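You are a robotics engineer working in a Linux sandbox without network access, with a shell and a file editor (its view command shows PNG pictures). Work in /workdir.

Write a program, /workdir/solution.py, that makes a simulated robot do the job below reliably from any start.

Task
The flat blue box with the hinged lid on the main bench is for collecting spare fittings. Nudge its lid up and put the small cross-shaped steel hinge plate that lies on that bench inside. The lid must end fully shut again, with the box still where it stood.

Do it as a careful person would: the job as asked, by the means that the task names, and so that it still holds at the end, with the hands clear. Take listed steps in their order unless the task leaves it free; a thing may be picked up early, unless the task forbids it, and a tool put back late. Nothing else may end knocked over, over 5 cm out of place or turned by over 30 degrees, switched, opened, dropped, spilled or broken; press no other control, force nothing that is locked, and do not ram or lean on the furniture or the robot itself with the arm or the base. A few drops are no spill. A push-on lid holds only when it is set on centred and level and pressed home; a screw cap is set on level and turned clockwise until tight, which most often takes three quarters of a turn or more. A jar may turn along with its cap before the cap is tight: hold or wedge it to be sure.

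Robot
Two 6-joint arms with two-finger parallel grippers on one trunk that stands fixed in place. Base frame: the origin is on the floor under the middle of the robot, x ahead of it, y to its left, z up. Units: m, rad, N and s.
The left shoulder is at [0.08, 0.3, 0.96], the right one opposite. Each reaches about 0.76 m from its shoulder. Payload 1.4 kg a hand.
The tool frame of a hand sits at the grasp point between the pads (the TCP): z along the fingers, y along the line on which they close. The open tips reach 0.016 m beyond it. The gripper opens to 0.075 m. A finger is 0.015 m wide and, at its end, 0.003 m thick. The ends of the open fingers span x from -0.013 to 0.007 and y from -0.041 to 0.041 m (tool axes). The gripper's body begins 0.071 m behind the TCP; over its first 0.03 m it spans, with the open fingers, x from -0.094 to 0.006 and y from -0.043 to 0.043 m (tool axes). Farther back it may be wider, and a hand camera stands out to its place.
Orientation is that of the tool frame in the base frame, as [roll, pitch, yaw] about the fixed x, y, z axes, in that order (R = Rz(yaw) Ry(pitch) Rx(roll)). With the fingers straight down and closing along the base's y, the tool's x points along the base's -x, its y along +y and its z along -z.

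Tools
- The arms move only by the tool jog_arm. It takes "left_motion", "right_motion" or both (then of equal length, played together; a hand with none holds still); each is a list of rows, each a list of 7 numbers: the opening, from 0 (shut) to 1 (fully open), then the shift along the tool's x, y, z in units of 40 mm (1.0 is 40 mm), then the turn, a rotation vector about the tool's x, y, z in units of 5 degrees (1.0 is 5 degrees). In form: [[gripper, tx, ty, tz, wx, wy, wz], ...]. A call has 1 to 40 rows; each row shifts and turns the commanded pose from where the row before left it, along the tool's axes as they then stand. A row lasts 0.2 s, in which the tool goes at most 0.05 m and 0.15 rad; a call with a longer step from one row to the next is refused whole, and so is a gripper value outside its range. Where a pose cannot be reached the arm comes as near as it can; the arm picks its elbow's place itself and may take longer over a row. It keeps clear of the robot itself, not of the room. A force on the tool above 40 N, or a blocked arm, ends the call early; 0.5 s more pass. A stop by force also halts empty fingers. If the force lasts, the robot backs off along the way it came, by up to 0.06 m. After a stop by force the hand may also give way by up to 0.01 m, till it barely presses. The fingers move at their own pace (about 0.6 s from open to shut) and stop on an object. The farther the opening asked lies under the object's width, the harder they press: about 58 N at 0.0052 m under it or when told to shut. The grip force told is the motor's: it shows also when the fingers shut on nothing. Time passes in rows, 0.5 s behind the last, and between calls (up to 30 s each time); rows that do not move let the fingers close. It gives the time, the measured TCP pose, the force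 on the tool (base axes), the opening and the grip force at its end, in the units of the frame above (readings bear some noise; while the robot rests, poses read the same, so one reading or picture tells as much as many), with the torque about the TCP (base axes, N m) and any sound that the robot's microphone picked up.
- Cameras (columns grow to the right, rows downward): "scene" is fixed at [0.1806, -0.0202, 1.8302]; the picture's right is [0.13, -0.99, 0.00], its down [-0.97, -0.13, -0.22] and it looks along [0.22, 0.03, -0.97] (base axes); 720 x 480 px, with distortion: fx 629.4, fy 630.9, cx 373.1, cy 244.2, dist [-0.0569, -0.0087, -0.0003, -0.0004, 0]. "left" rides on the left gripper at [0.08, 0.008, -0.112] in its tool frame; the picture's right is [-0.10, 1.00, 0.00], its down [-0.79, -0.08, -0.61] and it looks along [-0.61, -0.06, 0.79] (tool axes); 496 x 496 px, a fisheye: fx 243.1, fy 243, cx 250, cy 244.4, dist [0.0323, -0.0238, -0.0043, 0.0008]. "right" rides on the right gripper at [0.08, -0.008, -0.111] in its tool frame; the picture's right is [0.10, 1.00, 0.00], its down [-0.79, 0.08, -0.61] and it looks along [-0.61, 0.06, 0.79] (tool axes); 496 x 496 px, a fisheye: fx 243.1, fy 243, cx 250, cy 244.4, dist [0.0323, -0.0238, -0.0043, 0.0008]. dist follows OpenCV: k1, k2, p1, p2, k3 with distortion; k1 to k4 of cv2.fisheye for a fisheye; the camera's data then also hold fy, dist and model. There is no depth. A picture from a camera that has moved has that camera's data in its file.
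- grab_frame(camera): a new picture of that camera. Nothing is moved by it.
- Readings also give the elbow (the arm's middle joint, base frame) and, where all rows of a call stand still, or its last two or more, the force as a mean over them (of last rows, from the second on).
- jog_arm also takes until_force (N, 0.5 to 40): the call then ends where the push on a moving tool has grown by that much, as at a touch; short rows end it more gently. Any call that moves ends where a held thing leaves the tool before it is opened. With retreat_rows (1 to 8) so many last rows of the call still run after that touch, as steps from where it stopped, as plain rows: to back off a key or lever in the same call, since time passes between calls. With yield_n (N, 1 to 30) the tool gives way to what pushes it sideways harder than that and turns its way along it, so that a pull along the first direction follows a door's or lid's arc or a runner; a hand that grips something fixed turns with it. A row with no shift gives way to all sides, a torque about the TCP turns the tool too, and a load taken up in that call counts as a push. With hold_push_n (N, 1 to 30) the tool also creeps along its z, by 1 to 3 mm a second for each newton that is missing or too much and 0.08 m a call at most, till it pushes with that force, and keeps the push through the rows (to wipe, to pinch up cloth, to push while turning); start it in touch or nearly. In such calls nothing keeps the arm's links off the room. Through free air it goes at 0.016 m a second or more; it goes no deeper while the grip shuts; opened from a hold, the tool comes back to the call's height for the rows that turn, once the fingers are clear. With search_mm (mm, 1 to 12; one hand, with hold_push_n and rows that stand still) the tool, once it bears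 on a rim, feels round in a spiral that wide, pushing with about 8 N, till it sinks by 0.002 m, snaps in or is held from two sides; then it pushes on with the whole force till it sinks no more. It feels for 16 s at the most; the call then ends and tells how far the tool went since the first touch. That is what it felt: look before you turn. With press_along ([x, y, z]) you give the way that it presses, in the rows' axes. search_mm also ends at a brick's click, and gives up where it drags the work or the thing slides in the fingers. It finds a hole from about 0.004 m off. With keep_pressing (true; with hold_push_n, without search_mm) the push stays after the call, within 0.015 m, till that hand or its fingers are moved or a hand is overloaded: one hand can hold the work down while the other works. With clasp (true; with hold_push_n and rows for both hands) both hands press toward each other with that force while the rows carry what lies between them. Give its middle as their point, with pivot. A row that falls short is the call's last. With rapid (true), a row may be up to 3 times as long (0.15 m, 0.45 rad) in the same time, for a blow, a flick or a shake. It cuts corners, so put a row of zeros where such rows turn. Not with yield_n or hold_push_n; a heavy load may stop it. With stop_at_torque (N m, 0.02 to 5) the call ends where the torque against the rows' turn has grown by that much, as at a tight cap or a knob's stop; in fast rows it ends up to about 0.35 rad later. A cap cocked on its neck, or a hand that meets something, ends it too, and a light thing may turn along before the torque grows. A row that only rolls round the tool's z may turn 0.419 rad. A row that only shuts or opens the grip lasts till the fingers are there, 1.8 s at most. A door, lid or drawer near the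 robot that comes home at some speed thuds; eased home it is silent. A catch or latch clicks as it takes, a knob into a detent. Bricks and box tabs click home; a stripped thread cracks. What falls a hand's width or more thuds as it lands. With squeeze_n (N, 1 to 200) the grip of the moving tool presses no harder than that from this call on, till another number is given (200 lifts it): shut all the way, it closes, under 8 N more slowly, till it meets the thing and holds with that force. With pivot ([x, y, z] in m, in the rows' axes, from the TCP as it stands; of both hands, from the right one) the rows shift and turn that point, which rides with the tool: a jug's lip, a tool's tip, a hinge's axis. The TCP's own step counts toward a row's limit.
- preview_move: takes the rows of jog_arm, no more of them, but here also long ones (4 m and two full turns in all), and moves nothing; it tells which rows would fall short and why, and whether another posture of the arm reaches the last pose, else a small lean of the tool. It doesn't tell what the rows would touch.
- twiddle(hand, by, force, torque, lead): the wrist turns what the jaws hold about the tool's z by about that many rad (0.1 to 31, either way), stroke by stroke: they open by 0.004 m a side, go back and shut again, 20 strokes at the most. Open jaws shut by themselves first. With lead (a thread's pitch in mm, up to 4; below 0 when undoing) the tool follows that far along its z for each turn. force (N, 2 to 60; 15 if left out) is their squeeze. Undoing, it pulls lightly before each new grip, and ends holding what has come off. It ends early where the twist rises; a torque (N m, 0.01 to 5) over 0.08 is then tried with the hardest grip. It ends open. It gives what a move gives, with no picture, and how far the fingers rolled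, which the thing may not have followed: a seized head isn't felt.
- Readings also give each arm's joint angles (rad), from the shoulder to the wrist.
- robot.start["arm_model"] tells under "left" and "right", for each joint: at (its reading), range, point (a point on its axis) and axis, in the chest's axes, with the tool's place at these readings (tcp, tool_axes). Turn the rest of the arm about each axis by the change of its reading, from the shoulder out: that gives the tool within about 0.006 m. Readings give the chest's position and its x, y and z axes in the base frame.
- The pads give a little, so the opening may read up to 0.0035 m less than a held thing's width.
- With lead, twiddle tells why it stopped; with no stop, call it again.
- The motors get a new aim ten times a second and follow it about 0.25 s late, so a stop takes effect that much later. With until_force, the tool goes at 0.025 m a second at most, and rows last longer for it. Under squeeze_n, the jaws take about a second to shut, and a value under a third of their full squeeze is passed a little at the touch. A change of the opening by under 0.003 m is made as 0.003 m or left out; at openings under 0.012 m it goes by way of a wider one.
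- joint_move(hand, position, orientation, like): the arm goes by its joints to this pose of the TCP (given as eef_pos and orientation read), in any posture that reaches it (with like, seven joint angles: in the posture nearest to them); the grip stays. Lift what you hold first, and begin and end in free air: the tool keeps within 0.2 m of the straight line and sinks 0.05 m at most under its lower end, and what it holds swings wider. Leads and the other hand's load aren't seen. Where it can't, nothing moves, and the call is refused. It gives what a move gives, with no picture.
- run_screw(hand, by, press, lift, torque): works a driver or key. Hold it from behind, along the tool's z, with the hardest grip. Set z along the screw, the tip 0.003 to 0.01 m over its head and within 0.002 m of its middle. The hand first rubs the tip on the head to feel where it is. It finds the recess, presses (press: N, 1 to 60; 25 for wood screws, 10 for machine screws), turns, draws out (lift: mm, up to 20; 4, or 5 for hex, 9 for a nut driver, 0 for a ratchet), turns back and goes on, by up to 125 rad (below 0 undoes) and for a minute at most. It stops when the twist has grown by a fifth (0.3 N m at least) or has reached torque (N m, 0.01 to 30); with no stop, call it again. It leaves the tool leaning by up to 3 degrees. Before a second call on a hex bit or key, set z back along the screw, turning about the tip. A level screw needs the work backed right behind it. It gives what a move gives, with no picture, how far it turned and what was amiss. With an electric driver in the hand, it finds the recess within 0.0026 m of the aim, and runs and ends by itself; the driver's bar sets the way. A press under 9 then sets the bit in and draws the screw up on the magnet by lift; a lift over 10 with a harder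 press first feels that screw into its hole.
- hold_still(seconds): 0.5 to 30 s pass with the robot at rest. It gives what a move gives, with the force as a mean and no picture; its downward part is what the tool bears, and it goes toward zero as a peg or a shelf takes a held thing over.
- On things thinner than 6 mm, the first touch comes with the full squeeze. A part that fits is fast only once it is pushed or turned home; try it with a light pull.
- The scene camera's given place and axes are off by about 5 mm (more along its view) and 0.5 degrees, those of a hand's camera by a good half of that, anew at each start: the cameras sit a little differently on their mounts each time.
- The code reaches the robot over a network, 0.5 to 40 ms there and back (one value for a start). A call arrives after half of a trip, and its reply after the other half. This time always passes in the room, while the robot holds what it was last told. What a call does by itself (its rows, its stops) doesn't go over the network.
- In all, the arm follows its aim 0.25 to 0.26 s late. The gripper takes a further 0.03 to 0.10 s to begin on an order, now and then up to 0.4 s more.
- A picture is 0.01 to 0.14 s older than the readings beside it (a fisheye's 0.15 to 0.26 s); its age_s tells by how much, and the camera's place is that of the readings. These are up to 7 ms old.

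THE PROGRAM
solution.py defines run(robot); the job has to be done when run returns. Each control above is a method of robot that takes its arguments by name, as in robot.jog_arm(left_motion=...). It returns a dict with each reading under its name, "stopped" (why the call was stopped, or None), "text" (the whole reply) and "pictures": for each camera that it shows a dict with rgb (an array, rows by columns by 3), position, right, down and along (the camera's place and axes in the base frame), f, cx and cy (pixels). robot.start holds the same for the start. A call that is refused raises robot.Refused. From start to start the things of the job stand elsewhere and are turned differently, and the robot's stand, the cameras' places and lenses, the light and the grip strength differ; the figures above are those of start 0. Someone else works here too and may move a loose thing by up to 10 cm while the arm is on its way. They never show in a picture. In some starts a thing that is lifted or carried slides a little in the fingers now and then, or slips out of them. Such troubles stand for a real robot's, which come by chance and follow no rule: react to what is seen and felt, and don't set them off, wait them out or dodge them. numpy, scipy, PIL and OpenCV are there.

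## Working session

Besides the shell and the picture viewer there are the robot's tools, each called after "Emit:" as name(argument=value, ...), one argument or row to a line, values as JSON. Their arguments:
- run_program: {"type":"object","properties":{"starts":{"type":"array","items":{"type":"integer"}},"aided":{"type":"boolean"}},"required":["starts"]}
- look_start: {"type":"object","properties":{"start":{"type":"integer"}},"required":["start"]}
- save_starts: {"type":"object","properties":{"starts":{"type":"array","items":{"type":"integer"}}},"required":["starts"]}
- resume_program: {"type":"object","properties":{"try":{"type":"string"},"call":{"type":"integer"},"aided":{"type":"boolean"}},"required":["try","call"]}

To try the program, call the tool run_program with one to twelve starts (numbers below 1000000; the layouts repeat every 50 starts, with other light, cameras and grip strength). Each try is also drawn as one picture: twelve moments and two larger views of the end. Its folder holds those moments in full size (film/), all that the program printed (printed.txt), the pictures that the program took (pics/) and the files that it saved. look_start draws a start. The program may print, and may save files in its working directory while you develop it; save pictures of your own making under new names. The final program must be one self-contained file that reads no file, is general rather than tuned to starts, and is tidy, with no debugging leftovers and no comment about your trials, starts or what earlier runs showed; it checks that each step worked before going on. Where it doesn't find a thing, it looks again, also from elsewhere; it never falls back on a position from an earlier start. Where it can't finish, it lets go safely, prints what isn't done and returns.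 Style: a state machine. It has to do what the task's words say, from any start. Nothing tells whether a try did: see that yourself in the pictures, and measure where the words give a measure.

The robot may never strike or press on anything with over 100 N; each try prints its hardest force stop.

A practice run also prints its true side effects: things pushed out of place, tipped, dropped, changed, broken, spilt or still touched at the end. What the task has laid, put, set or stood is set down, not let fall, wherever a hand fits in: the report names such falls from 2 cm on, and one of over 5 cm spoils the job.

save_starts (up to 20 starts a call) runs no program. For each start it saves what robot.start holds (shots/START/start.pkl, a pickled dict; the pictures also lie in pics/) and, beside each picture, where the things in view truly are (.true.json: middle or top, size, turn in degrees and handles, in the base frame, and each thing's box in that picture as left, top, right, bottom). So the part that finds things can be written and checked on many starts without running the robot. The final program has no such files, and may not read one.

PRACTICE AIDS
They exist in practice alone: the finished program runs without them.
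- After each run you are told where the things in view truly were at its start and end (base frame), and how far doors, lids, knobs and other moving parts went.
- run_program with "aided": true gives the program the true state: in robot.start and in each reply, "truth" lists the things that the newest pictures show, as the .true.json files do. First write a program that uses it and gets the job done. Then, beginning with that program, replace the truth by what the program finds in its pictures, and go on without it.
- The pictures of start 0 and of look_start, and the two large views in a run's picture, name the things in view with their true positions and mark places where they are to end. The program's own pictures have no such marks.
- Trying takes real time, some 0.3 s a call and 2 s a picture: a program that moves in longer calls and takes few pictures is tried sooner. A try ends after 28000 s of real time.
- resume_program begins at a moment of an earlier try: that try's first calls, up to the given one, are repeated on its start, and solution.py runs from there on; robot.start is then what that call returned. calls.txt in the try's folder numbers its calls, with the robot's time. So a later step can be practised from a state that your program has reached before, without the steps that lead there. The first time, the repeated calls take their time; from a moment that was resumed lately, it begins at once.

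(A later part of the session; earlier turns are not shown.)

```bash
cd /workdir; wc -l src/*.py; cat src/g_job.py
```

```text
  104 src/a_head.py
   86 src/b_kin.py
   59 src/c_box.py
  437 src/d_vision.py
  249 src/e_arms.py
  300 src/f_plan.py
  519 src/g_job.py
 1754 total
# ---------------------------------------------------------------- the job

SLIDE_PRESS = 7.0           # N with which each hand bears on the lid to slide the box
WEDGE_V = 0.034             # how far toward the tab the fingertips enter the seam
FORK_IN = -0.018            # where the forks' tips are, from the lid's side edges
PLATE_MATCH = 0.7           # a picture that matches less than this doesn't show the plate
WIDEST_SEAM = 0.003         # a wider dark band under the lid is a gap
SURE_OF_TAB = 15            # so many edge points tell the tab from the hinge
EASY, FEASIBLE = 0.33, 0.08         # scores of a way to carry the plate

# How often each state may be entered.
STOWING = {"see_plate": 50, "move_box_aside": 4, "bring_box": 16, "unlatch": 6, "raise_lid": 6, "pick_plate": 12}
TRIES = {"start": 1, "recover": 50, "see_box": 90, **STOWING, "put_plate": 12, "put_plate_back": 6,
         "lower_lid": 5, "press_lid": 6, "return_box": 14}


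class Job:
    """Each state is a method that returns the name of the next."""

    def __init__(self, robot):
        self.rig = Rig(robot)
        self.room = Room()
        self.tries = dict(TRIES)
        self.scene = None           # the picture in which the box was last found
        self.home = None            # where the box stood
        self.spot = None            # where it is opened, with its tab toward the robot
        self.tab_votes = 0.0        # the evidence that the tab is on the side where it is taken to be
        self.corrections = 0        # small slides that were made to get the box home
        self.plate = None           # where the plate was last seen on the bench
        self.carry = Carry()
        self.trail = []             # the aims through which the plate has been carried since it was gripped
        self.way_out = {}           # the shifts by which hands in touch with something back off
        self.shut = True
        self.touched = self.carried_in = self.stowed = self.given_up = False

    @property
    def box(self):
        return self.room.box

    @property
    def lid_up(self):
        return self.room.lid_angle > AJAR

    def box_near(self, place, distance, angle):
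        return self.box.distance(place) < distance and abs(self.box.turn_to(place)) < angle

    @property
    def at_home(self):
        """Whether the box stands where it stood; a slight miss that several slides didn't mend is left."""
        slack = 1 + 0.5 * min(self.corrections, 4)
        return self.box_near(self.home, 0.005 * slack, 0.035 * slack)

    @property
    def holding(self):
        return bool(self.trail) and BAR[0] < self.carry.grasp.arm.width < 0.056

    # ---- looking

    def count_tab_votes(self, fit):
        """Weighs on which side the tab is. Tells whether the box was taken the wrong way round."""
        self.tab_votes += fit.tab_votes()
        if self.tab_votes >= -2:
            return False
        self.tab_votes = -self.tab_votes
        self.room.box, self.home = (replace(place, yaw=wrap(place.yaw + np.pi)) for place in (self.box, self.home))
        return True

    def views(self):
        """Pictures of the bench: from above, the same with the arms farther aside, and one from each hand."""
        for wide in (False, True):
            self.park(wide)
            yield self.rig.scene_camera()
        for arm in self.rig.arms:
            self.travel({arm: lookout(arm)})
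            if self.box:
                with suppress(Trouble):
                    self.sight(arm)
            yield self.true_camera(arm, self.rig.hand_camera(arm))
            self.park()

    def true_camera(self, arm, camera):
        return Fit(camera, arm.read_tcp, self.box, arm.error, np.ones(6)).corrected_camera()

    def sight(self, arm):
        """Finds where a hand truly is, from the box in its picture."""
        camera = self.rig.hand_camera(arm)
        for guess in (arm.error, np.zeros(6)):
            fit = BoxFit(camera, arm.read_tcp, self.box, self.room.lid_angle, guess, [0.012] * 3 + [0.07] * 3)
            if fit.sound and np.linalg.norm(fit.x[:3]) < 0.045:
                if self.shut and self.tab_votes < 3 * SURE_OF_TAB and self.count_tab_votes(fit):
                    raise Trouble("the tab is on the other side")
                arm.error = fit.x
                return fit
        raise Trouble(f"the {arm.name} hand's camera doesn't find the box where it was")

    def sight_both(self):
        for arm in self.rig.arms:
            self.sight(arm)

    def check_lid(self):
        """Looks at the seam from low down, at a corner beside the tab, to tell whether the lid is shut."""
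        for arm in (self.rig.right, self.rig.left):
            spot = self.box.world([0.11 * arm.side, 0.1, 0.1])
            self.travel({arm: Aim(spot, leaning(-0.9 * arm.side, 0.9), FULL_OPENING)})
            height = self.sight(arm).gap_height()
            if height is not None:
                self.shut = height < WIDEST_SEAM
                self.room.lid_angle = 0.0 if self.shut else AJAR
                return
            self.park()
        raise Trouble("the seam is not to be seen")

    def sight_plate(self, arm):
        """Finds where over the bench a hand truly is, from the plate in its picture."""
        camera, near = self.rig.hand_camera(arm), self.plate.centre[:2]
        bench = self.true_camera(arm, camera).without(self.box, self.room.lid_angle)
        plate, _ = find_plate(bench, near - 0.09, near + 0.09)
        guess = arm.error + np.r_[self.plate.centre - plate.centre, np.zeros(3)]
        camera.hidden = bench.hidden
        fit = PlateFit(camera, arm.read_tcp, self.plate, guess, [0.01, 0.01, 1e-5, 1e-4, 1e-4, 0.15])
        change = fit.x - arm.error
        if fit.match < 0.6 or np.linalg.norm(change[:3]) > 0.035 or abs(change[5]) > 0.3:
            raise Trouble("the plate is no longer where it was")
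        arm.error = fit.x

    # ---- moving

    def travel(self, aims):
        """Takes hands through free air to new aims."""
        ways = {arm: joint_way(self.room, arm, aim) for arm, aim in aims.items()}
        count = max(map(len, ways.values()))
        tracks = {}
        for arm, way in ways.items():
            picks = np.minimum(np.arange(count), len(way) - 1)
            tracks[arm] = [(arm.pose_at(q + arm.bias), aims[arm].width) for q in way[picks]]
            arm.aim = aims[arm]
        stopped = self.rig.play(tracks)
        if stopped:
            raise Trouble(f"a hand was stopped on its way ({stopped})")

    def park(self, wide=False):
        aims = {arm: parked(arm, wide) for arm in self.rig.arms}
        aims = {arm: aim for arm, aim in aims.items() if np.linalg.norm(aim.tip - arm.aim.tip) > 0.01}
        if aims:
            self.travel(aims)
        for arm in aims:
            if arm.steps_to((arm.read_tcp, arm.read_axes)) > 1.5:
                self.rig.rejoin(arm)

    def back_off(self):
        """Takes the force off the hands and draws them out of touch."""
        way_out, self.way_out = self.way_out, {}
        if way_out:
            self.rig.move({arm: Aim(arm.tip, arm.aim.axes, arm.aim.width) for arm in way_out}, 3)
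            self.rig.settle({arm: arm.aim.moved(shift) for arm, shift in way_out.items()}, 0.008, tries=4)

    def drag(self, aims_at):
        """Fingertips that hover near aims_at(0) bear down there and move on to aims_at(1)."""
        rig, first, last = self.rig, aims_at(0.0), aims_at(1.0)
        rig.settle({arm: aim.moved(0.012 * UP) for arm, aim in first.items()}, 0.0025)
        self.way_out = {arm: 0.035 * aim.back for arm, aim in first.items()}
        lead = {arm: 0.002 * UP for arm in first}
        count = int(max(np.linalg.norm(last[arm].tip - first[arm].tip) for arm in first) / 0.035) + 1
        for step in range(count + 6):
            aims = aims_at(min(step / count, 1.0))
            stopped = rig.move({arm: aim.moved(lead[arm], force=-SLIDE_PRESS * UP) for arm, aim in aims.items()},
                               5 if step == 0 else 1)
            misses = {arm: (aim.tip - arm.tip) * [1, 1, 0] for arm, aim in aims.items()}
            worst = max(map(np.linalg.norm, misses.values()))
            off_the_lid = any(arm.tip[2] < aim.tip[2] - 0.012 for arm, aim in aims.items())
            if stopped or off_the_lid or worst > 0.045 or step >= count and worst < 0.002:
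                break
            for arm in first:
                lead[arm] += 0.8 * misses[arm]
        rig.move({arm: replace(arm.aim, tip=np.r_[arm.tip[:2], arm.aim.tip[2]]) for arm in first}, 2)
        self.back_off()

    def slide(self, end):
        """The hands bear on the lid and take the box along, toward this end."""
        start = self.box
        end, bearing = plan_slide(self.rig.arms, start, end)
        length = max(np.linalg.norm(end.world(spot) - start.world(spot)) for spot, _ in bearing.values())
        stretch = 1 + 0.004 / max(length, 0.008)        # the fingers give, so the box trails them

        def aims_at(share):
            place = start.toward(end, share * stretch)
            return {arm: Aim(place.world(spot), axes) for arm, (spot, axes) in bearing.items()}

        self.travel({arm: aim.backed(0.04) for arm, aim in aims_at(0).items()})
        for arm in bearing:
            self.sight(arm)
        self.touched = True
        self.drag(aims_at)
        self.room.box = end
        return "see_box"

    def next_slide(self, goal):
        """The next place on the way to a goal. The box is turned far only at the work spot, which has room."""
        turning = self.box.turn_to(goal)
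        if abs(turning) < 0.3:
            return goal
        if self.box.distance(self.spot) > 0.03:
            return replace(self.spot, yaw=self.box.yaw)
        return replace(self.spot, yaw=self.box.yaw + turning / np.ceil(abs(turning) / 1.15))

    def touch_down(self, arm, aim, force):
        """Lowers a hand to an aim, and on till it bears on what is there. Tells by how much it misses the aim."""
        self.rig.settle({arm: aim.moved(0.011 * UP)})
        self.rig.settle({arm: aim}, 0.002, rows=3, tries=2)
        if self.rig.move({arm: replace(aim, force=-force * UP)}, 4):
            raise Trouble("the hand was stopped as it came down")
        return aim.tip - arm.tip

    # ---- deciding

    def gap_to_plate(self, end):
        """How near to the plate's middle the box comes on its way to this end."""
        return min(Room(box=self.box.toward(end, share)).ground_gap(self.plate.centre)
                   for share in np.linspace(0.1, 1, 10))

    def plate_in_the_way(self):
        """Whether the box would meet the plate, or leave too little room to take it."""
        if self.gap_to_plate(replace(self.spot, yaw=self.box.yaw)) < 0.045 or self.plate.distance(self.spot) < 0.175:
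            return True
        room = Room(self.room.edge, self.spot, WIDE_OPEN)
        return plan_carry(room, self.rig.arms, self.plate, floor_points(self.spot)).score < EASY

    def plan_fetch(self, box):
        """The way to take the plate to a free place within easy reach, with the box standing here."""
        return plan_carry(replace(self.room, box=box), self.rig.arms, self.plate, waiting_points(self.room.edge))

    def place_aside(self):
        """A place near the box's way at which it leaves more room round the plate, or None."""
        box = self.box
        places = [Place(x, y, box.yaw) for x in (self.spot.x, box.x) for y in (0.0, box.y - 0.06, box.y + 0.06)]
        places = [place for place in places if box.distance(place) > 0.03 and place.y > min(self.home.y, 0) - 0.07]
        if not self.plate:
            return places[0]
        least_gap = min(0.04, self.room.ground_gap(self.plate.centre))
        options = best_first((self.plan_fetch(place).score - 1.5 * self.carry.score, place)
                             for place in places if self.gap_to_plate(place) >= least_gap)
        return options[0][1] if options else None

    def next_to_tidy(self):
        if self.lid_up:
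            return "lower_lid"
        if not self.shut and self.tries["press_lid"]:
            return "press_lid"
        return None if self.at_home else "return_box"

    def next_with_lid_up(self):
        if not self.plate:
            return "lower_lid"
        self.carry = plan_carry(self.room, self.rig.arms, self.plate, floor_points(self.box))
        if self.carry.score < 0.7 * EASY:
            self.carry = max(self.carry, self.plan_fetch(self.box), key=lambda carry: carry.score)
        return "pick_plate" if self.carry.score > FEASIBLE else "lower_lid"

    def next_with_lid_down(self):
        if not self.plate:
            return "move_box_aside"
        if self.plate_in_the_way():
            self.carry = self.plan_fetch(self.box)
            if self.carry.score < EASY and self.tries["move_box_aside"] and self.place_aside():
                return "move_box_aside"
            if self.carry.grasp:
                return "pick_plate"
            print("the plate is out of reach")
            self.given_up = True
            return self.next_to_tidy()
        slack = 1 if self.shut else 1.6
        miss = abs(self.box.x - self.spot.x), abs(self.box.y - self.spot.y), abs(self.box.turn_to(self.spot))
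        if (miss > slack * np.array([0.012, 0.025, 0.06])).any():
            return "bring_box"
        return "unlatch" if self.shut else "raise_lid"

    # ---- states

    def start(self):
        self.rig.move({arm: arm.aim.moved(0.1 * UP) for arm in self.rig.arms})
        return "see_box"

    def see_box(self):
        """Finds the box and its lid, with the hands away."""
        for camera in self.views():
            fit = find_box(camera, self.box, may_be_open=not self.shut)
            if fit:
                break
        else:
            raise Trouble("the box is not to be seen")
        self.scene, self.room.box, self.room.lid_angle = camera, fit.place(), fit.lid_angle
        self.park()
        if not self.touched:
            self.home, self.room.edge = self.box, find_bench_edge(camera, self.box)
            self.spot = Place(max(self.room.edge + 0.062, 0.48), 0.0, np.pi / 2)
        if self.shut:
            self.count_tab_votes(fit)
        if not self.given_up and (self.lid_up or not self.stowed):
            return "see_plate"
        return self.next_to_tidy()

    def see_plate(self):
        """Finds the plate, in the box or on the bench, and picks the next step toward stowing it."""
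        self.plate = None
        for camera in chain([self.scene], self.views()):
            self.stowed = self.carried_in and self.lid_up and plate_in_box(camera, self.box) > PLATE_MATCH
            plate, match = find_plate(camera.without(self.box, self.room.lid_angle),
                                      (self.room.edge - 0.04, BENCH_LOW[1]), BENCH_HIGH)
            if self.stowed or match > PLATE_MATCH:
                self.plate = None if self.stowed else plate
                break
        self.park()
        return self.next_with_lid_up() if self.lid_up else self.next_with_lid_down()

    def move_box_aside(self):
        return self.slide(self.place_aside())

    def bring_box(self):
        return self.slide(self.next_slide(self.spot))

    def come_beside(self, aims):
        """Brings both hands in from the sides, to just short of these aims."""
        out = {arm: outward(self.box, arm) for arm in aims}
        self.travel({arm: aim.moved(0.06 * out[arm] - 0.02 * AHEAD + 0.005 * UP) for arm, aim in aims.items()})
        self.sight_both()
        self.rig.settle({arm: aim.moved(0.018 * out[arm]) for arm, aim in aims.items()}, 0.003)
        self.sight_both()
        self.way_out = {arm: 0.045 * out[arm] for arm in aims}
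        self.rig.settle({arm: aim.moved(0.004 * out[arm]) for arm, aim in aims.items()})

    def unlatch(self):
        """A fingertip on either side wedges into the seam and nudges the lid off its catch."""
        wedges = {arm: side_aim(self.box, arm, 0.0, WEDGE_V, 0.051, 45, 25, 0.04, 8) for arm in self.rig.arms}
        self.come_beside(wedges)
        if self.tab_votes < SURE_OF_TAB:
            raise Trouble("the tab can't be told from the hinge")
        self.touched, self.shut = True, False
        pinch = Pinch(self.rig, self.box, wedges)
        pinch.seat(12)
        pinch.wedge(range(14, 29, 2))
        self.back_off()
        return "see_box"

    def forks(self, *pose):
        return {arm: fork_aim(self.box, arm, *pose) for arm in self.rig.arms}

    def swing_lid(self, poses):
        for pose in poses:
            self.rig.settle(self.forks(*pose), 0.003, rows=2, tries=2)

    def raise_lid(self):
        """The lower fingers slip into the gap and take the lid round to its stop."""
        self.check_lid()
        if self.shut:
            raise Trouble("the lid is still on its catch")
        self.come_beside(self.forks(6, 0.0))
        Pinch(self.rig, self.box, self.forks(6, 0.0)).seat(8)
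        self.swing_lid([(7, -0.006), (10, -0.009), (13, -0.013)])
        self.swing_lid([(degrees, FORK_IN) for degrees in range(17, 98, 8)])
        self.back_off()
        return "see_box"

    def lower_lid(self):
        """The forks pull the standing lid over and ease it down onto its catch.

        The upper fingers rise with the lid, and the lower ones leave it briskly: else the box comes along."""
        arms = self.rig.arms
        self.come_beside(self.forks(93, 0.008, 0.046))
        self.swing_lid([(93, FORK_IN, 0.046), (82, FORK_IN, 0.048)])
        pull = [self.forks(degrees, FORK_IN, radius) for degrees, radius in (
            (77, 0.051), (72, 0.055), (67, 0.06), (63, 0.064), (59, 0.07), (55, 0.077), (51, 0.084), (47, 0.09))]
        if self.rig.follow({arm: [aims[arm] for aims in pull] for arm in arms}):
            raise Trouble("the hands were stopped at the lid")
        self.swing_lid([(degrees, FORK_IN) for degrees in range(41, 16, -8)] + [(11, -0.014), (7, -0.008), (4, -0.003)])
        self.rig.follow({arm: [arm.aim.moved(0.035 * outward(self.box, arm))] for arm in arms})
        self.way_out = {arm: 0.02 * outward(self.box, arm) for arm in arms}
        self.back_off()
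        return "see_box"

    def pick_plate(self):
        """Comes down astride the plate till the fingertips touch, which tells their true height, and grips."""
        rig, arm, aim = self.rig, self.carry.grasp.arm, self.carry.grasp.aim
        if not arm.error.any():
            self.travel({arm: lookout(arm)})
            self.sight(arm)
        error_by_box = arm.error.copy()
        self.travel({arm: aim.backed(0.06)})
        self.sight_plate(arm)
        self.way_out = {arm: 0.04 * aim.back}
        for _ in range(3):
            rig.settle({arm: aim.backed(0.028)}, 0.003)
            self.sight_plate(arm)
            miss = self.touch_down(arm, aim, 5)
            arm.error[2] += miss[2]
            if np.linalg.norm(miss) < 0.005:
                break
        self.trail = [self.carry.way[0]]
        rig.move({arm: replace(aim, width=0.0, force=-3 * UP)})
        rig.call("hold_still", seconds=0.5)
        rig.settle({arm: self.trail[0]}, 0.004, 3)
        if not self.holding:
            raise Trouble("the plate is not in the fingers")
        arm.error = np.r_[error_by_box[:2], arm.error[2], error_by_box[3:]]
        return "put_plate"

    def set_down(self, aim):
        arm = self.carry.grasp.arm
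        self.touch_down(arm, aim, 3)
        self.open_hand(arm)
        self.back_off()
        return "see_box"

    def open_hand(self, arm):
        self.rig.move({arm: replace(arm.aim, width=arm.width + 0.018)}, 4)
        self.trail, self.way_out = [], {arm: 0.06 * UP}

    def put_plate(self):
        """Carries the plate along its way, into the box or to a free place, and sets it down."""
        arm, put = self.carry.grasp.arm, self.carry.put
        into_box = self.room.ground_gap(put.tip) < 0
        self.carried_in |= into_box
        for aim in self.carry.way[1:]:
            self.trail.append(aim)
            self.rig.settle({arm: aim}, 0.004)
            if not self.holding:
                raise Trouble("the plate has slipped out")
            if into_box and self.room.ground_gap(aim.tip) < 0.05:
                with suppress(Trouble):
                    self.sight(arm)
        return self.set_down(put)

    def put_plate_back(self):
        grasp = self.carry.grasp
        for aim in self.trail[::-1]:
            self.rig.settle({grasp.arm: aim}, 0.004)
            self.trail = self.trail[:-1] or self.trail
        return self.set_down(grasp.putting(grasp.plate.centre, grasp.aim.axes))

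    def press_lid(self):
        """Both hands press the lid home near its tab, harder and harder till the catch clicks."""
        rig, box = self.rig, self.box
        if not self.box_near(self.spot, 0.035, 0.2):
            return self.slide(self.next_slide(self.spot))
        self.room.lid_angle = AJAR
        pairs = [(1.0, [with_lid([arm.side * u, 0.04, LID_TOP], AJAR) for arm in rig.arms]) for u in (0.075, 0.06)]
        _, bearing = plan_bearing(rig.arms, [box], pairs, steep=0.6)
        if not bearing:
            raise Trouble("the lid can't be reached with both hands")
        aims = {arm: Aim(box.world(spot), axes) for arm, (spot, axes) in bearing.items()}
        self.travel({arm: aim.backed(0.04) for arm, aim in aims.items()})
        self.sight_both()
        rig.settle({arm: aim.moved(0.012 * UP) for arm, aim in aims.items()}, 0.003)
        self.way_out = {arm: 0.045 * aim.back for arm, aim in aims.items()}
        rig.clicked = False
        for force in range(3, 22, 2):
            if rig.move({arm: replace(aim, force=-force * UP) for arm, aim in aims.items()}, 3) or rig.clicked:
                break
        self.back_off()
        self.park()
        self.check_lid()
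        if not self.shut:
            raise Trouble("the lid didn't catch")
        return "see_box"

    def return_box(self):
        self.corrections += self.box_near(self.home, 0.03, 0.2)
        return self.slide(self.next_slide(self.home))

    # ---- running the states

    def recover(self):
        """Gets the hands empty and out of touch, and gives the state to go on with."""
        if self.holding:
            return "put_plate_back"
        if self.trail:
            self.trail, self.way_out = [], {self.carry.grasp.arm: 0.05 * UP}
        self.back_off()
        for arm in self.rig.arms:
            arm.forget_error()
        return "see_box"

    def step(self, state):
        """Runs a state, or finds the way on when it has been tried too often."""
        if not self.tries[state]:
            self.given_up = True
            return "see_box" if state in STOWING else None
        self.tries[state] -= 1
        try:
            return getattr(self, state)()
        except (Trouble, self.rig.robot.Refused) as trouble:
            print(f"{state}: {trouble}")
            return "recover"

    def let_go(self):
        if self.holding:
            self.open_hand(self.carry.grasp.arm)
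        self.back_off()
        self.park()

    def left_undone(self):
        checks = (("the plate is not in the box", self.stowed), ("the lid is not shut", self.shut),
                  ("the box is not back in its place", not self.touched or self.at_home))
        return [words for words, done in checks if not done]


def run(robot):
    job, state = Job(robot), "start"
    try:
        while state:
            state = job.step(state)
        job.let_go()
    except (Trouble, robot.Refused) as trouble:
        print(f"the hands could not be taken clear: {trouble}")
    undone = job.left_undone()
    if undone:
        print("Not done: " + "; ".join(undone))
    else:
        print("Done: the plate is in the box, which is shut and stands where it stood.")
```

```bash
cd /workdir; cat src/f_plan.py
```

```text
# ---------------------------------------------------------------- planning

@lru_cache(maxsize=256)
def hand_points(width):
    """Points all over the gripper's skin, in tool axes."""
    solids = gripper_solids(width)
    return np.vstack([np.linspace(solid, np.roll(solid, shift, 0), 3, endpoint=False).reshape(-1, 3)
                      for solid in solids for shift in (1, 2, 4)])


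def block_gap(points, low, high):
    beyond = np.maximum(low - points, points - high)
    return np.linalg.norm(np.maximum(beyond, 0), axis=1) + np.minimum(beyond.max(1), 0)


@dataclass
class Room:
    """What the hands have to keep clear of."""
    edge: float = BENCH_LOW[0]
    box: Place = None
    lid_angle: float = 0.0

    def box_gap(self, points):
        local, half = self.box.local(points), np.array([HALF_LENGTH, HALF_WIDTH + 0.004, 0])
        base = block_gap(local, -half, half + SEAM * UP)
        hollow = -block_gap(local, [-0.091, -0.055, -1], [0.091, 0.055, 1])
        lid = block_gap(with_lid(local, -self.lid_angle), -half + SEAM * UP, half + LID_TOP * UP)
        return min(np.maximum(base, hollow).min(), lid.min())

    def ground_gap(self, point):
        """How far a point lies beside the box, seen from above."""
        half = np.array([HALF_LENGTH, HALF_WIDTH, 9])
        return block_gap(self.box.local([point]), -half, half)[0]

    def gap(self, points):
        bench = block_gap(points, [self.edge, -9, 0], [9, 9, BENCH]).min()
        return min(bench, self.box_gap(points)) if self.box else bench

    def gap_at(self, side, q, skin):
        tcp, axes, joints = forward(side, q)
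        return min(self.gap(skin @ axes.T + tcp), self.gap(np.array(joints[2:])) - 0.045)


def parked(arm, wide=False):
    """An aim beside the bench, out of the scene camera's way."""
    heading = arm.side * (1.1 if wide else 0.65)
    return Aim(arm_base(arm.side) + rot_z(heading) @ [0.29, 0, 0.04], leaning(heading, 0.25), FULL_OPENING)


def lookout(arm):
    """An aim high over the bench, from which the hand's camera looks down on it."""
    return Aim(np.array([0.5, 0.17 * arm.side, BENCH + 0.24]), leaning(-0.3 * arm.side, 0.85), FULL_OPENING)


def joint_way(room, arm, aim):
    """Joint angles that lead from where the arm is to an aim, past the bench and the box."""
    if inverse(arm.side, aim.tcp, aim.axes)[1] < -0.03:
        raise Trouble(f"the {arm.name} arm can't reach")
    start, end = arm.q, arm.joints(aim)
    skin = hand_points(max(arm.aim.width, aim.width))

    def raised(q, height):
        tcp, axes, _ = forward(arm.side, q)
        for share in (1.0, 0.6, 0.3):
            other, margin = inverse(arm.side, tcp + share * height * UP, axes)
            if margin > 0.02:
                return other
        return q

    def through(*vias):
        stops = [start, *vias, end]
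        return np.vstack([np.linspace(a, b, int(abs(b - a).max() / 0.1) + 2)[1:] for a, b in zip(stops, stops[1:])])

    def gap(way):
        return min(room.gap_at(arm.side, q, skin) for q in way)

    wanted = min(0.04, gap([start]), gap([end])) - 0.004
    ways = [through()] + [through(raised(start, h), raised(end, h)) for h in (0.03, 0.07, 0.12)]
    ways.append(through(raised(start, 0.07), arm.joints(parked(arm)), raised(end, 0.07)))
    return max(ways, key=lambda way: min(gap(way), wanted))


def bearing_attitudes(arm, places, spot, steep):
    """The best ways to bear on a spot of the lid (box axes) at all these places: score, axes and the arm's balls.

    Fingers that lie flatter than these tilts have no grip on the lid."""
    skin = hand_points(0.0)
    skin = skin[skin[:, 2] < -0.03]
    tips = [place.world(spot) for place in places]
    reach = np.mean(tips, 0) - arm_base(arm.side)
    found = []
    for heading in np.arctan2(reach[1], reach[0]) - arm.side * np.radians([0, 20, 40]):
        for tilt, grip in zip(np.radians([15, 22, 30, 36, 40, 43]), [1, 1, 1, 1, 0.9, 0.5]):
            aims = [Aim(tip, leaning(heading, tilt)) for tip in tips]
            poses = [inverse(arm.side, aim.tcp, aim.axes) for aim in aims]
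            score = grip * min((min(margin for _, margin in poses) - 0.05) / 0.2, 1.0) * (1 - steep * tilt)
            if score > 0 and all(Room(box=place).gap(skin @ aim.axes.T + aim.tcp) > 0.012
                                 for place, aim in zip(places, aims)):
                found.append((score, aims[0].axes, [arm_balls(arm.side, q, 0.0) for q, _ in poses]))
    return sorted(found, key=lambda option: -option[0])[:8]


def plan_bearing(arms, places, pairs, steep=0.2):
    """Picks one of these (merit, spots on the lid), and how the hands bear on it at all these places.

    Gives a score (1 is ample room and reach, 0 is none) and for each arm its spot and axes."""
    attitudes = lru_cache(None)(lambda arm, spot: bearing_attitudes(arm, places, spot, steep))
    best_score, best = 0.0, None
    for merit, spots in sorted(pairs, key=lambda pair: -pair[0]):
        lefts, rights = (attitudes(arm, tuple(spot)) for arm, spot in zip(arms, spots))
        for left, right in ((left, right) for left in lefts for right in rights):
            if merit * min(left[0], right[0]) > best_score:
                room = (min(map(clearance, left[2], right[2])) - 0.012) / 0.04
                score = merit * min(left[0], right[0], room)
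                if score > best_score:
                    best_score, best = score, dict(zip(arms, zip(spots, (left[1], right[1]))))
    return best_score, best


def slide_spots(start, end):
    """Pairs of spots on the lid by which the box is slid without slipping or tipping, each with its merit."""
    spots = np.vstack([box_ring(LID_TOP, 0.026, 3), corners([-0.028, 0, 0.028], [-0.0425, 0.0425], [LID_TOP]),
                       corners([-0.0785, 0.0785], [0], [LID_TOP])])
    heading = unit(start.local(end.centre)) * min(start.distance(end) / 0.02, 1.0)
    least = np.interp(abs(start.turn_to(end)), [0.05, 0.3], [0.08, 0.14])
    pairs = []
    for left, right in ((left, right) for left in spots for right in spots):
        spacing, pressure = np.linalg.norm(left - right), 0.85 * (left + right) / 2 + 0.033 * heading
        if spacing > least and (abs(pressure[:2]) < [0.085, 0.052]).all() and (start.axes @ (left - right))[1] > -0.03:
            pairs.append((1 + 5 * (spacing - 0.16) - 2 * np.linalg.norm(left[:2] + right[:2]), (left, right)))
    return pairs


def plan_slide(arms, start, end):
    """How far toward the end the box can be slid in one go, and how the hands bear on it for that.

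    Where only one hand reaches it, that hand bears on the lid's middle, and the box keeps its heading."""
    plans = []
    for share in (1.0, 0.7, 0.4):
        places = [start.toward(end, share * k) for k in (0, 0.5, 1)]
        if share == 1 or start.distance(places[-1]) > 0.04 or abs(start.turn_to(places[-1])) > 0.12:
            score, bearing = plan_bearing(arms, places, slide_spots(start, places[-1]))
            if score > 0.45:
                return places[-1], bearing
            plans.append((score * np.sqrt(share), places[-1], bearing))
    places, middle = [start, replace(end, yaw=start.yaw)], LID_TOP * UP
    merit = 0.35 if start.distance(end) > 0.005 and abs(start.turn_to(end)) < 0.3 else 0.01
    for arm in arms:
        plans += [(merit * score, places[-1], {arm: (middle, axes)})
                  for score, axes, _ in bearing_attitudes(arm, places, middle, 0.2)]
    _, end, bearing = max(plans, key=lambda plan: plan[0])
    if not bearing:
        raise Trouble("the box is out of reach")
    return end, bearing


def outward(box, arm):
    """The normal of the short wall on this arm's side, with the tab facing the robot."""
    return arm.side * box.axes[:, 0]


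def side_aim(box, arm, beyond, v, w, tilt, swing, width, stand_off=0.0):
    """Puts the corner of the lower fingertip at (v, w), so far beyond the arm's short wall.

    The fingers tilt toward the wall and swing toward the hinge; the upper finger stands off the wall."""
    out, back = outward(box, arm), -box.axes[:, 1]
    tilt, swing, stand_off = np.radians([tilt, swing, stand_off])
    axes = frame(np.cos(tilt) * (back * np.sin(swing) - UP * np.cos(swing)) - out * np.sin(tilt), -out)
    upper = np.sign(axes[:, 1] @ back)
    axes = turn(np.cross(upper * axes[:, 1], out) * stand_off) @ axes
    contact = np.array([0.005, -upper * (width / 2 + 0.0015), 0])
    corner = box.world([0, v, w]) + out * (HALF_LENGTH + beyond)
    return Aim(corner - axes @ contact, axes, width, contact=contact)


def fork_aim(box, arm, degrees, beyond, radius=None):
    """The open hand as a fork on the lid's side edge, its lower finger this far round the hinge."""
    last_swing = np.interp(box.x, [0.5, 0.55], [22, 33])        # fingers that point ahead reach farther
    usual_radius, tilt, swing, stand_off = (np.interp(degrees, [15, 90], ends)
                                            for ends in ([0.088, 0.078], [50, 44], [35, last_swing], [0, 9]))
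    _, v, w = HINGE + rot_x(np.radians(degrees)) @ [0, radius or usual_radius, 0]
    beyond -= FULL_OPENING * np.sin(np.radians(stand_off))
    return side_aim(box, arm, beyond, v, w, tilt, swing, FULL_OPENING, stand_off)


@dataclass(frozen=True)
class Grasp:
    """A way to take the plate by its bar."""
    arm: Arm
    plate: Place
    skew: float             # 0: by the bar's ends; a quarter turn: by its sides, standing on the wing
    tilt: float

    @property
    def on_wing(self):
        return abs(np.sin(self.skew)) > 0.9

    @property
    def aim(self):
        height = 0.001 + 0.006 * abs(np.sin(self.tilt)) + WING[2] * self.on_wing
        across = abs(np.array([np.sin(self.skew), np.cos(self.skew), 0]))
        span = 2 * (BAR[0] if self.on_wing else max(BAR @ across, WING @ across))
        return Aim(self.plate.centre + height * UP, leaning(self.plate.yaw + self.skew, self.tilt), span + 0.022)

    def held(self, aim):
        """A ring round the foot of the plate, when the hand that holds it is at this aim."""
        ring = 0.026 * turn(np.arange(8)[:, None] * UP * np.pi / 4) @ AHEAD
        return (self.plate.centre + ring - self.aim.tip) @ self.aim.axes @ aim.axes.T + aim.tip

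    def putting(self, point, axes):
        """The aim at which the held plate touches down on this point."""
        aim = Aim(point, axes)
        return aim.moved((point[2] - self.held(aim)[:, 2].min()) * UP)


@dataclass(frozen=True)
class Carry:
    """How the plate is taken, the way that it goes, and where it is set down."""
    score: float = 0.0
    grasp: Grasp = None
    way: list = None
    put: Aim = None


def room_for(room, arm, aims):
    """1 where the arm has ample reach and room at all these aims, 0 or less where it has none."""
    score = 1.0
    for aim in aims:
        margin = inverse(arm.side, aim.tcp, aim.axes)[1]
        if margin < 0.04:
            return 0.0
        skin = hand_points(round(aim.width, 3))
        points = skin @ aim.axes.T + aim.tcp
        score = min(score, margin / 0.25, room.box_gap(points) / 0.02,
                    (points[skin[:, 2] < -0.04, 2].min() - BENCH) / 0.02)
    return score


def best_first(options):
    return sorted((option for option in options if option[0] > 0.05), key=lambda option: -option[0])


def plan_grasps(room, arms, plate):
    """The best grasp for each arm and skew, with its score."""
    found = []
    for arm in arms:
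        for degrees in np.add.outer([0, 180], [-45, -30, -15, 0, 15, 30, 45, 75, 90, 105]).ravel():
            grasps = [Grasp(arm, plate, np.radians(degrees), tilt) for tilt in np.radians(np.arange(-11, 47, 3))]
            merit = 1 - 0.4 * abs(np.sin(2 * grasps[0].skew)) - 0.05 * grasps[0].on_wing
            found += best_first((merit * (1 - 0.6 * abs(grasp.tilt - 0.15))
                                 * room_for(room, arm, [grasp.aim, grasp.aim.backed(0.05)]), grasp)
                                for grasp in grasps)[:1]
    return best_first(found)


def plan_puts(room, grasp, points):
    """Aims at which the held plate can be set down on one of these points, with their scores."""
    options = []
    for point in points:
        reach = point - arm_base(grasp.arm.side)
        for swing in np.radians(np.arange(-80, 81, 20)):
            for tilt in np.radians(np.arange(-10, 41, 5)):
                merit = 1 - abs(tilt - grasp.tilt) - 0.1 * abs(swing)
                if merit > 0.4:
                    aim = grasp.putting(point, leaning(np.arctan2(reach[1], reach[0]) + swing, tilt))
                    opened = replace(aim, width=grasp.aim.width)
                    options.append((merit * room_for(room, grasp.arm, [opened, opened.moved(0.06 * UP)]), aim))
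    return best_first(options)


def carry_way(room, grasp, put):
    """Aims that take the held plate low over the bench, and just over the box's walls, to above the put."""
    way = []
    for share in np.linspace(0, 1, 7):
        aim = grasp.aim.toward(put, share)
        height = np.interp(room.ground_gap(aim.tip), [0.06, 0.1], [SEAM + 0.008, 0.015])
        way.append(grasp.putting(np.r_[aim.tip[:2], BENCH + height], aim.axes))
    return way


def plan_carry(room, arms, plate, points):
    """The best way to take the plate to one of these points; it scores 0 if there is none."""
    best = Carry()
    for grasp_score, grasp in plan_grasps(room, arms, plate)[:10]:
        for put_score, put in plan_puts(room, grasp, points)[:12] if grasp_score > best.score else ():
            way = carry_way(room, grasp, put)
            free = min(room_for(room, grasp.arm, [replace(aim, width=0.036) for aim in way]) * 1.5,
                       min(room.box_gap(grasp.held(aim)) for aim in way) / 0.006, 1.0)
            if grasp_score * put_score * free > best.score:
                best = Carry(grasp_score * put_score * free, grasp, way, put)
    return best


def floor_points(box):
    return box.world([[u, 0.008, FLOOR] for u in (-0.03, 0, 0.03)])


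def waiting_points(edge):
    """Free places on the bench, left of the work spot, where the plate is within easy reach."""
    return corners([max(edge + 0.06, 0.45), max(edge + 0.09, 0.49)], [0.23, 0.27], [BENCH])
```

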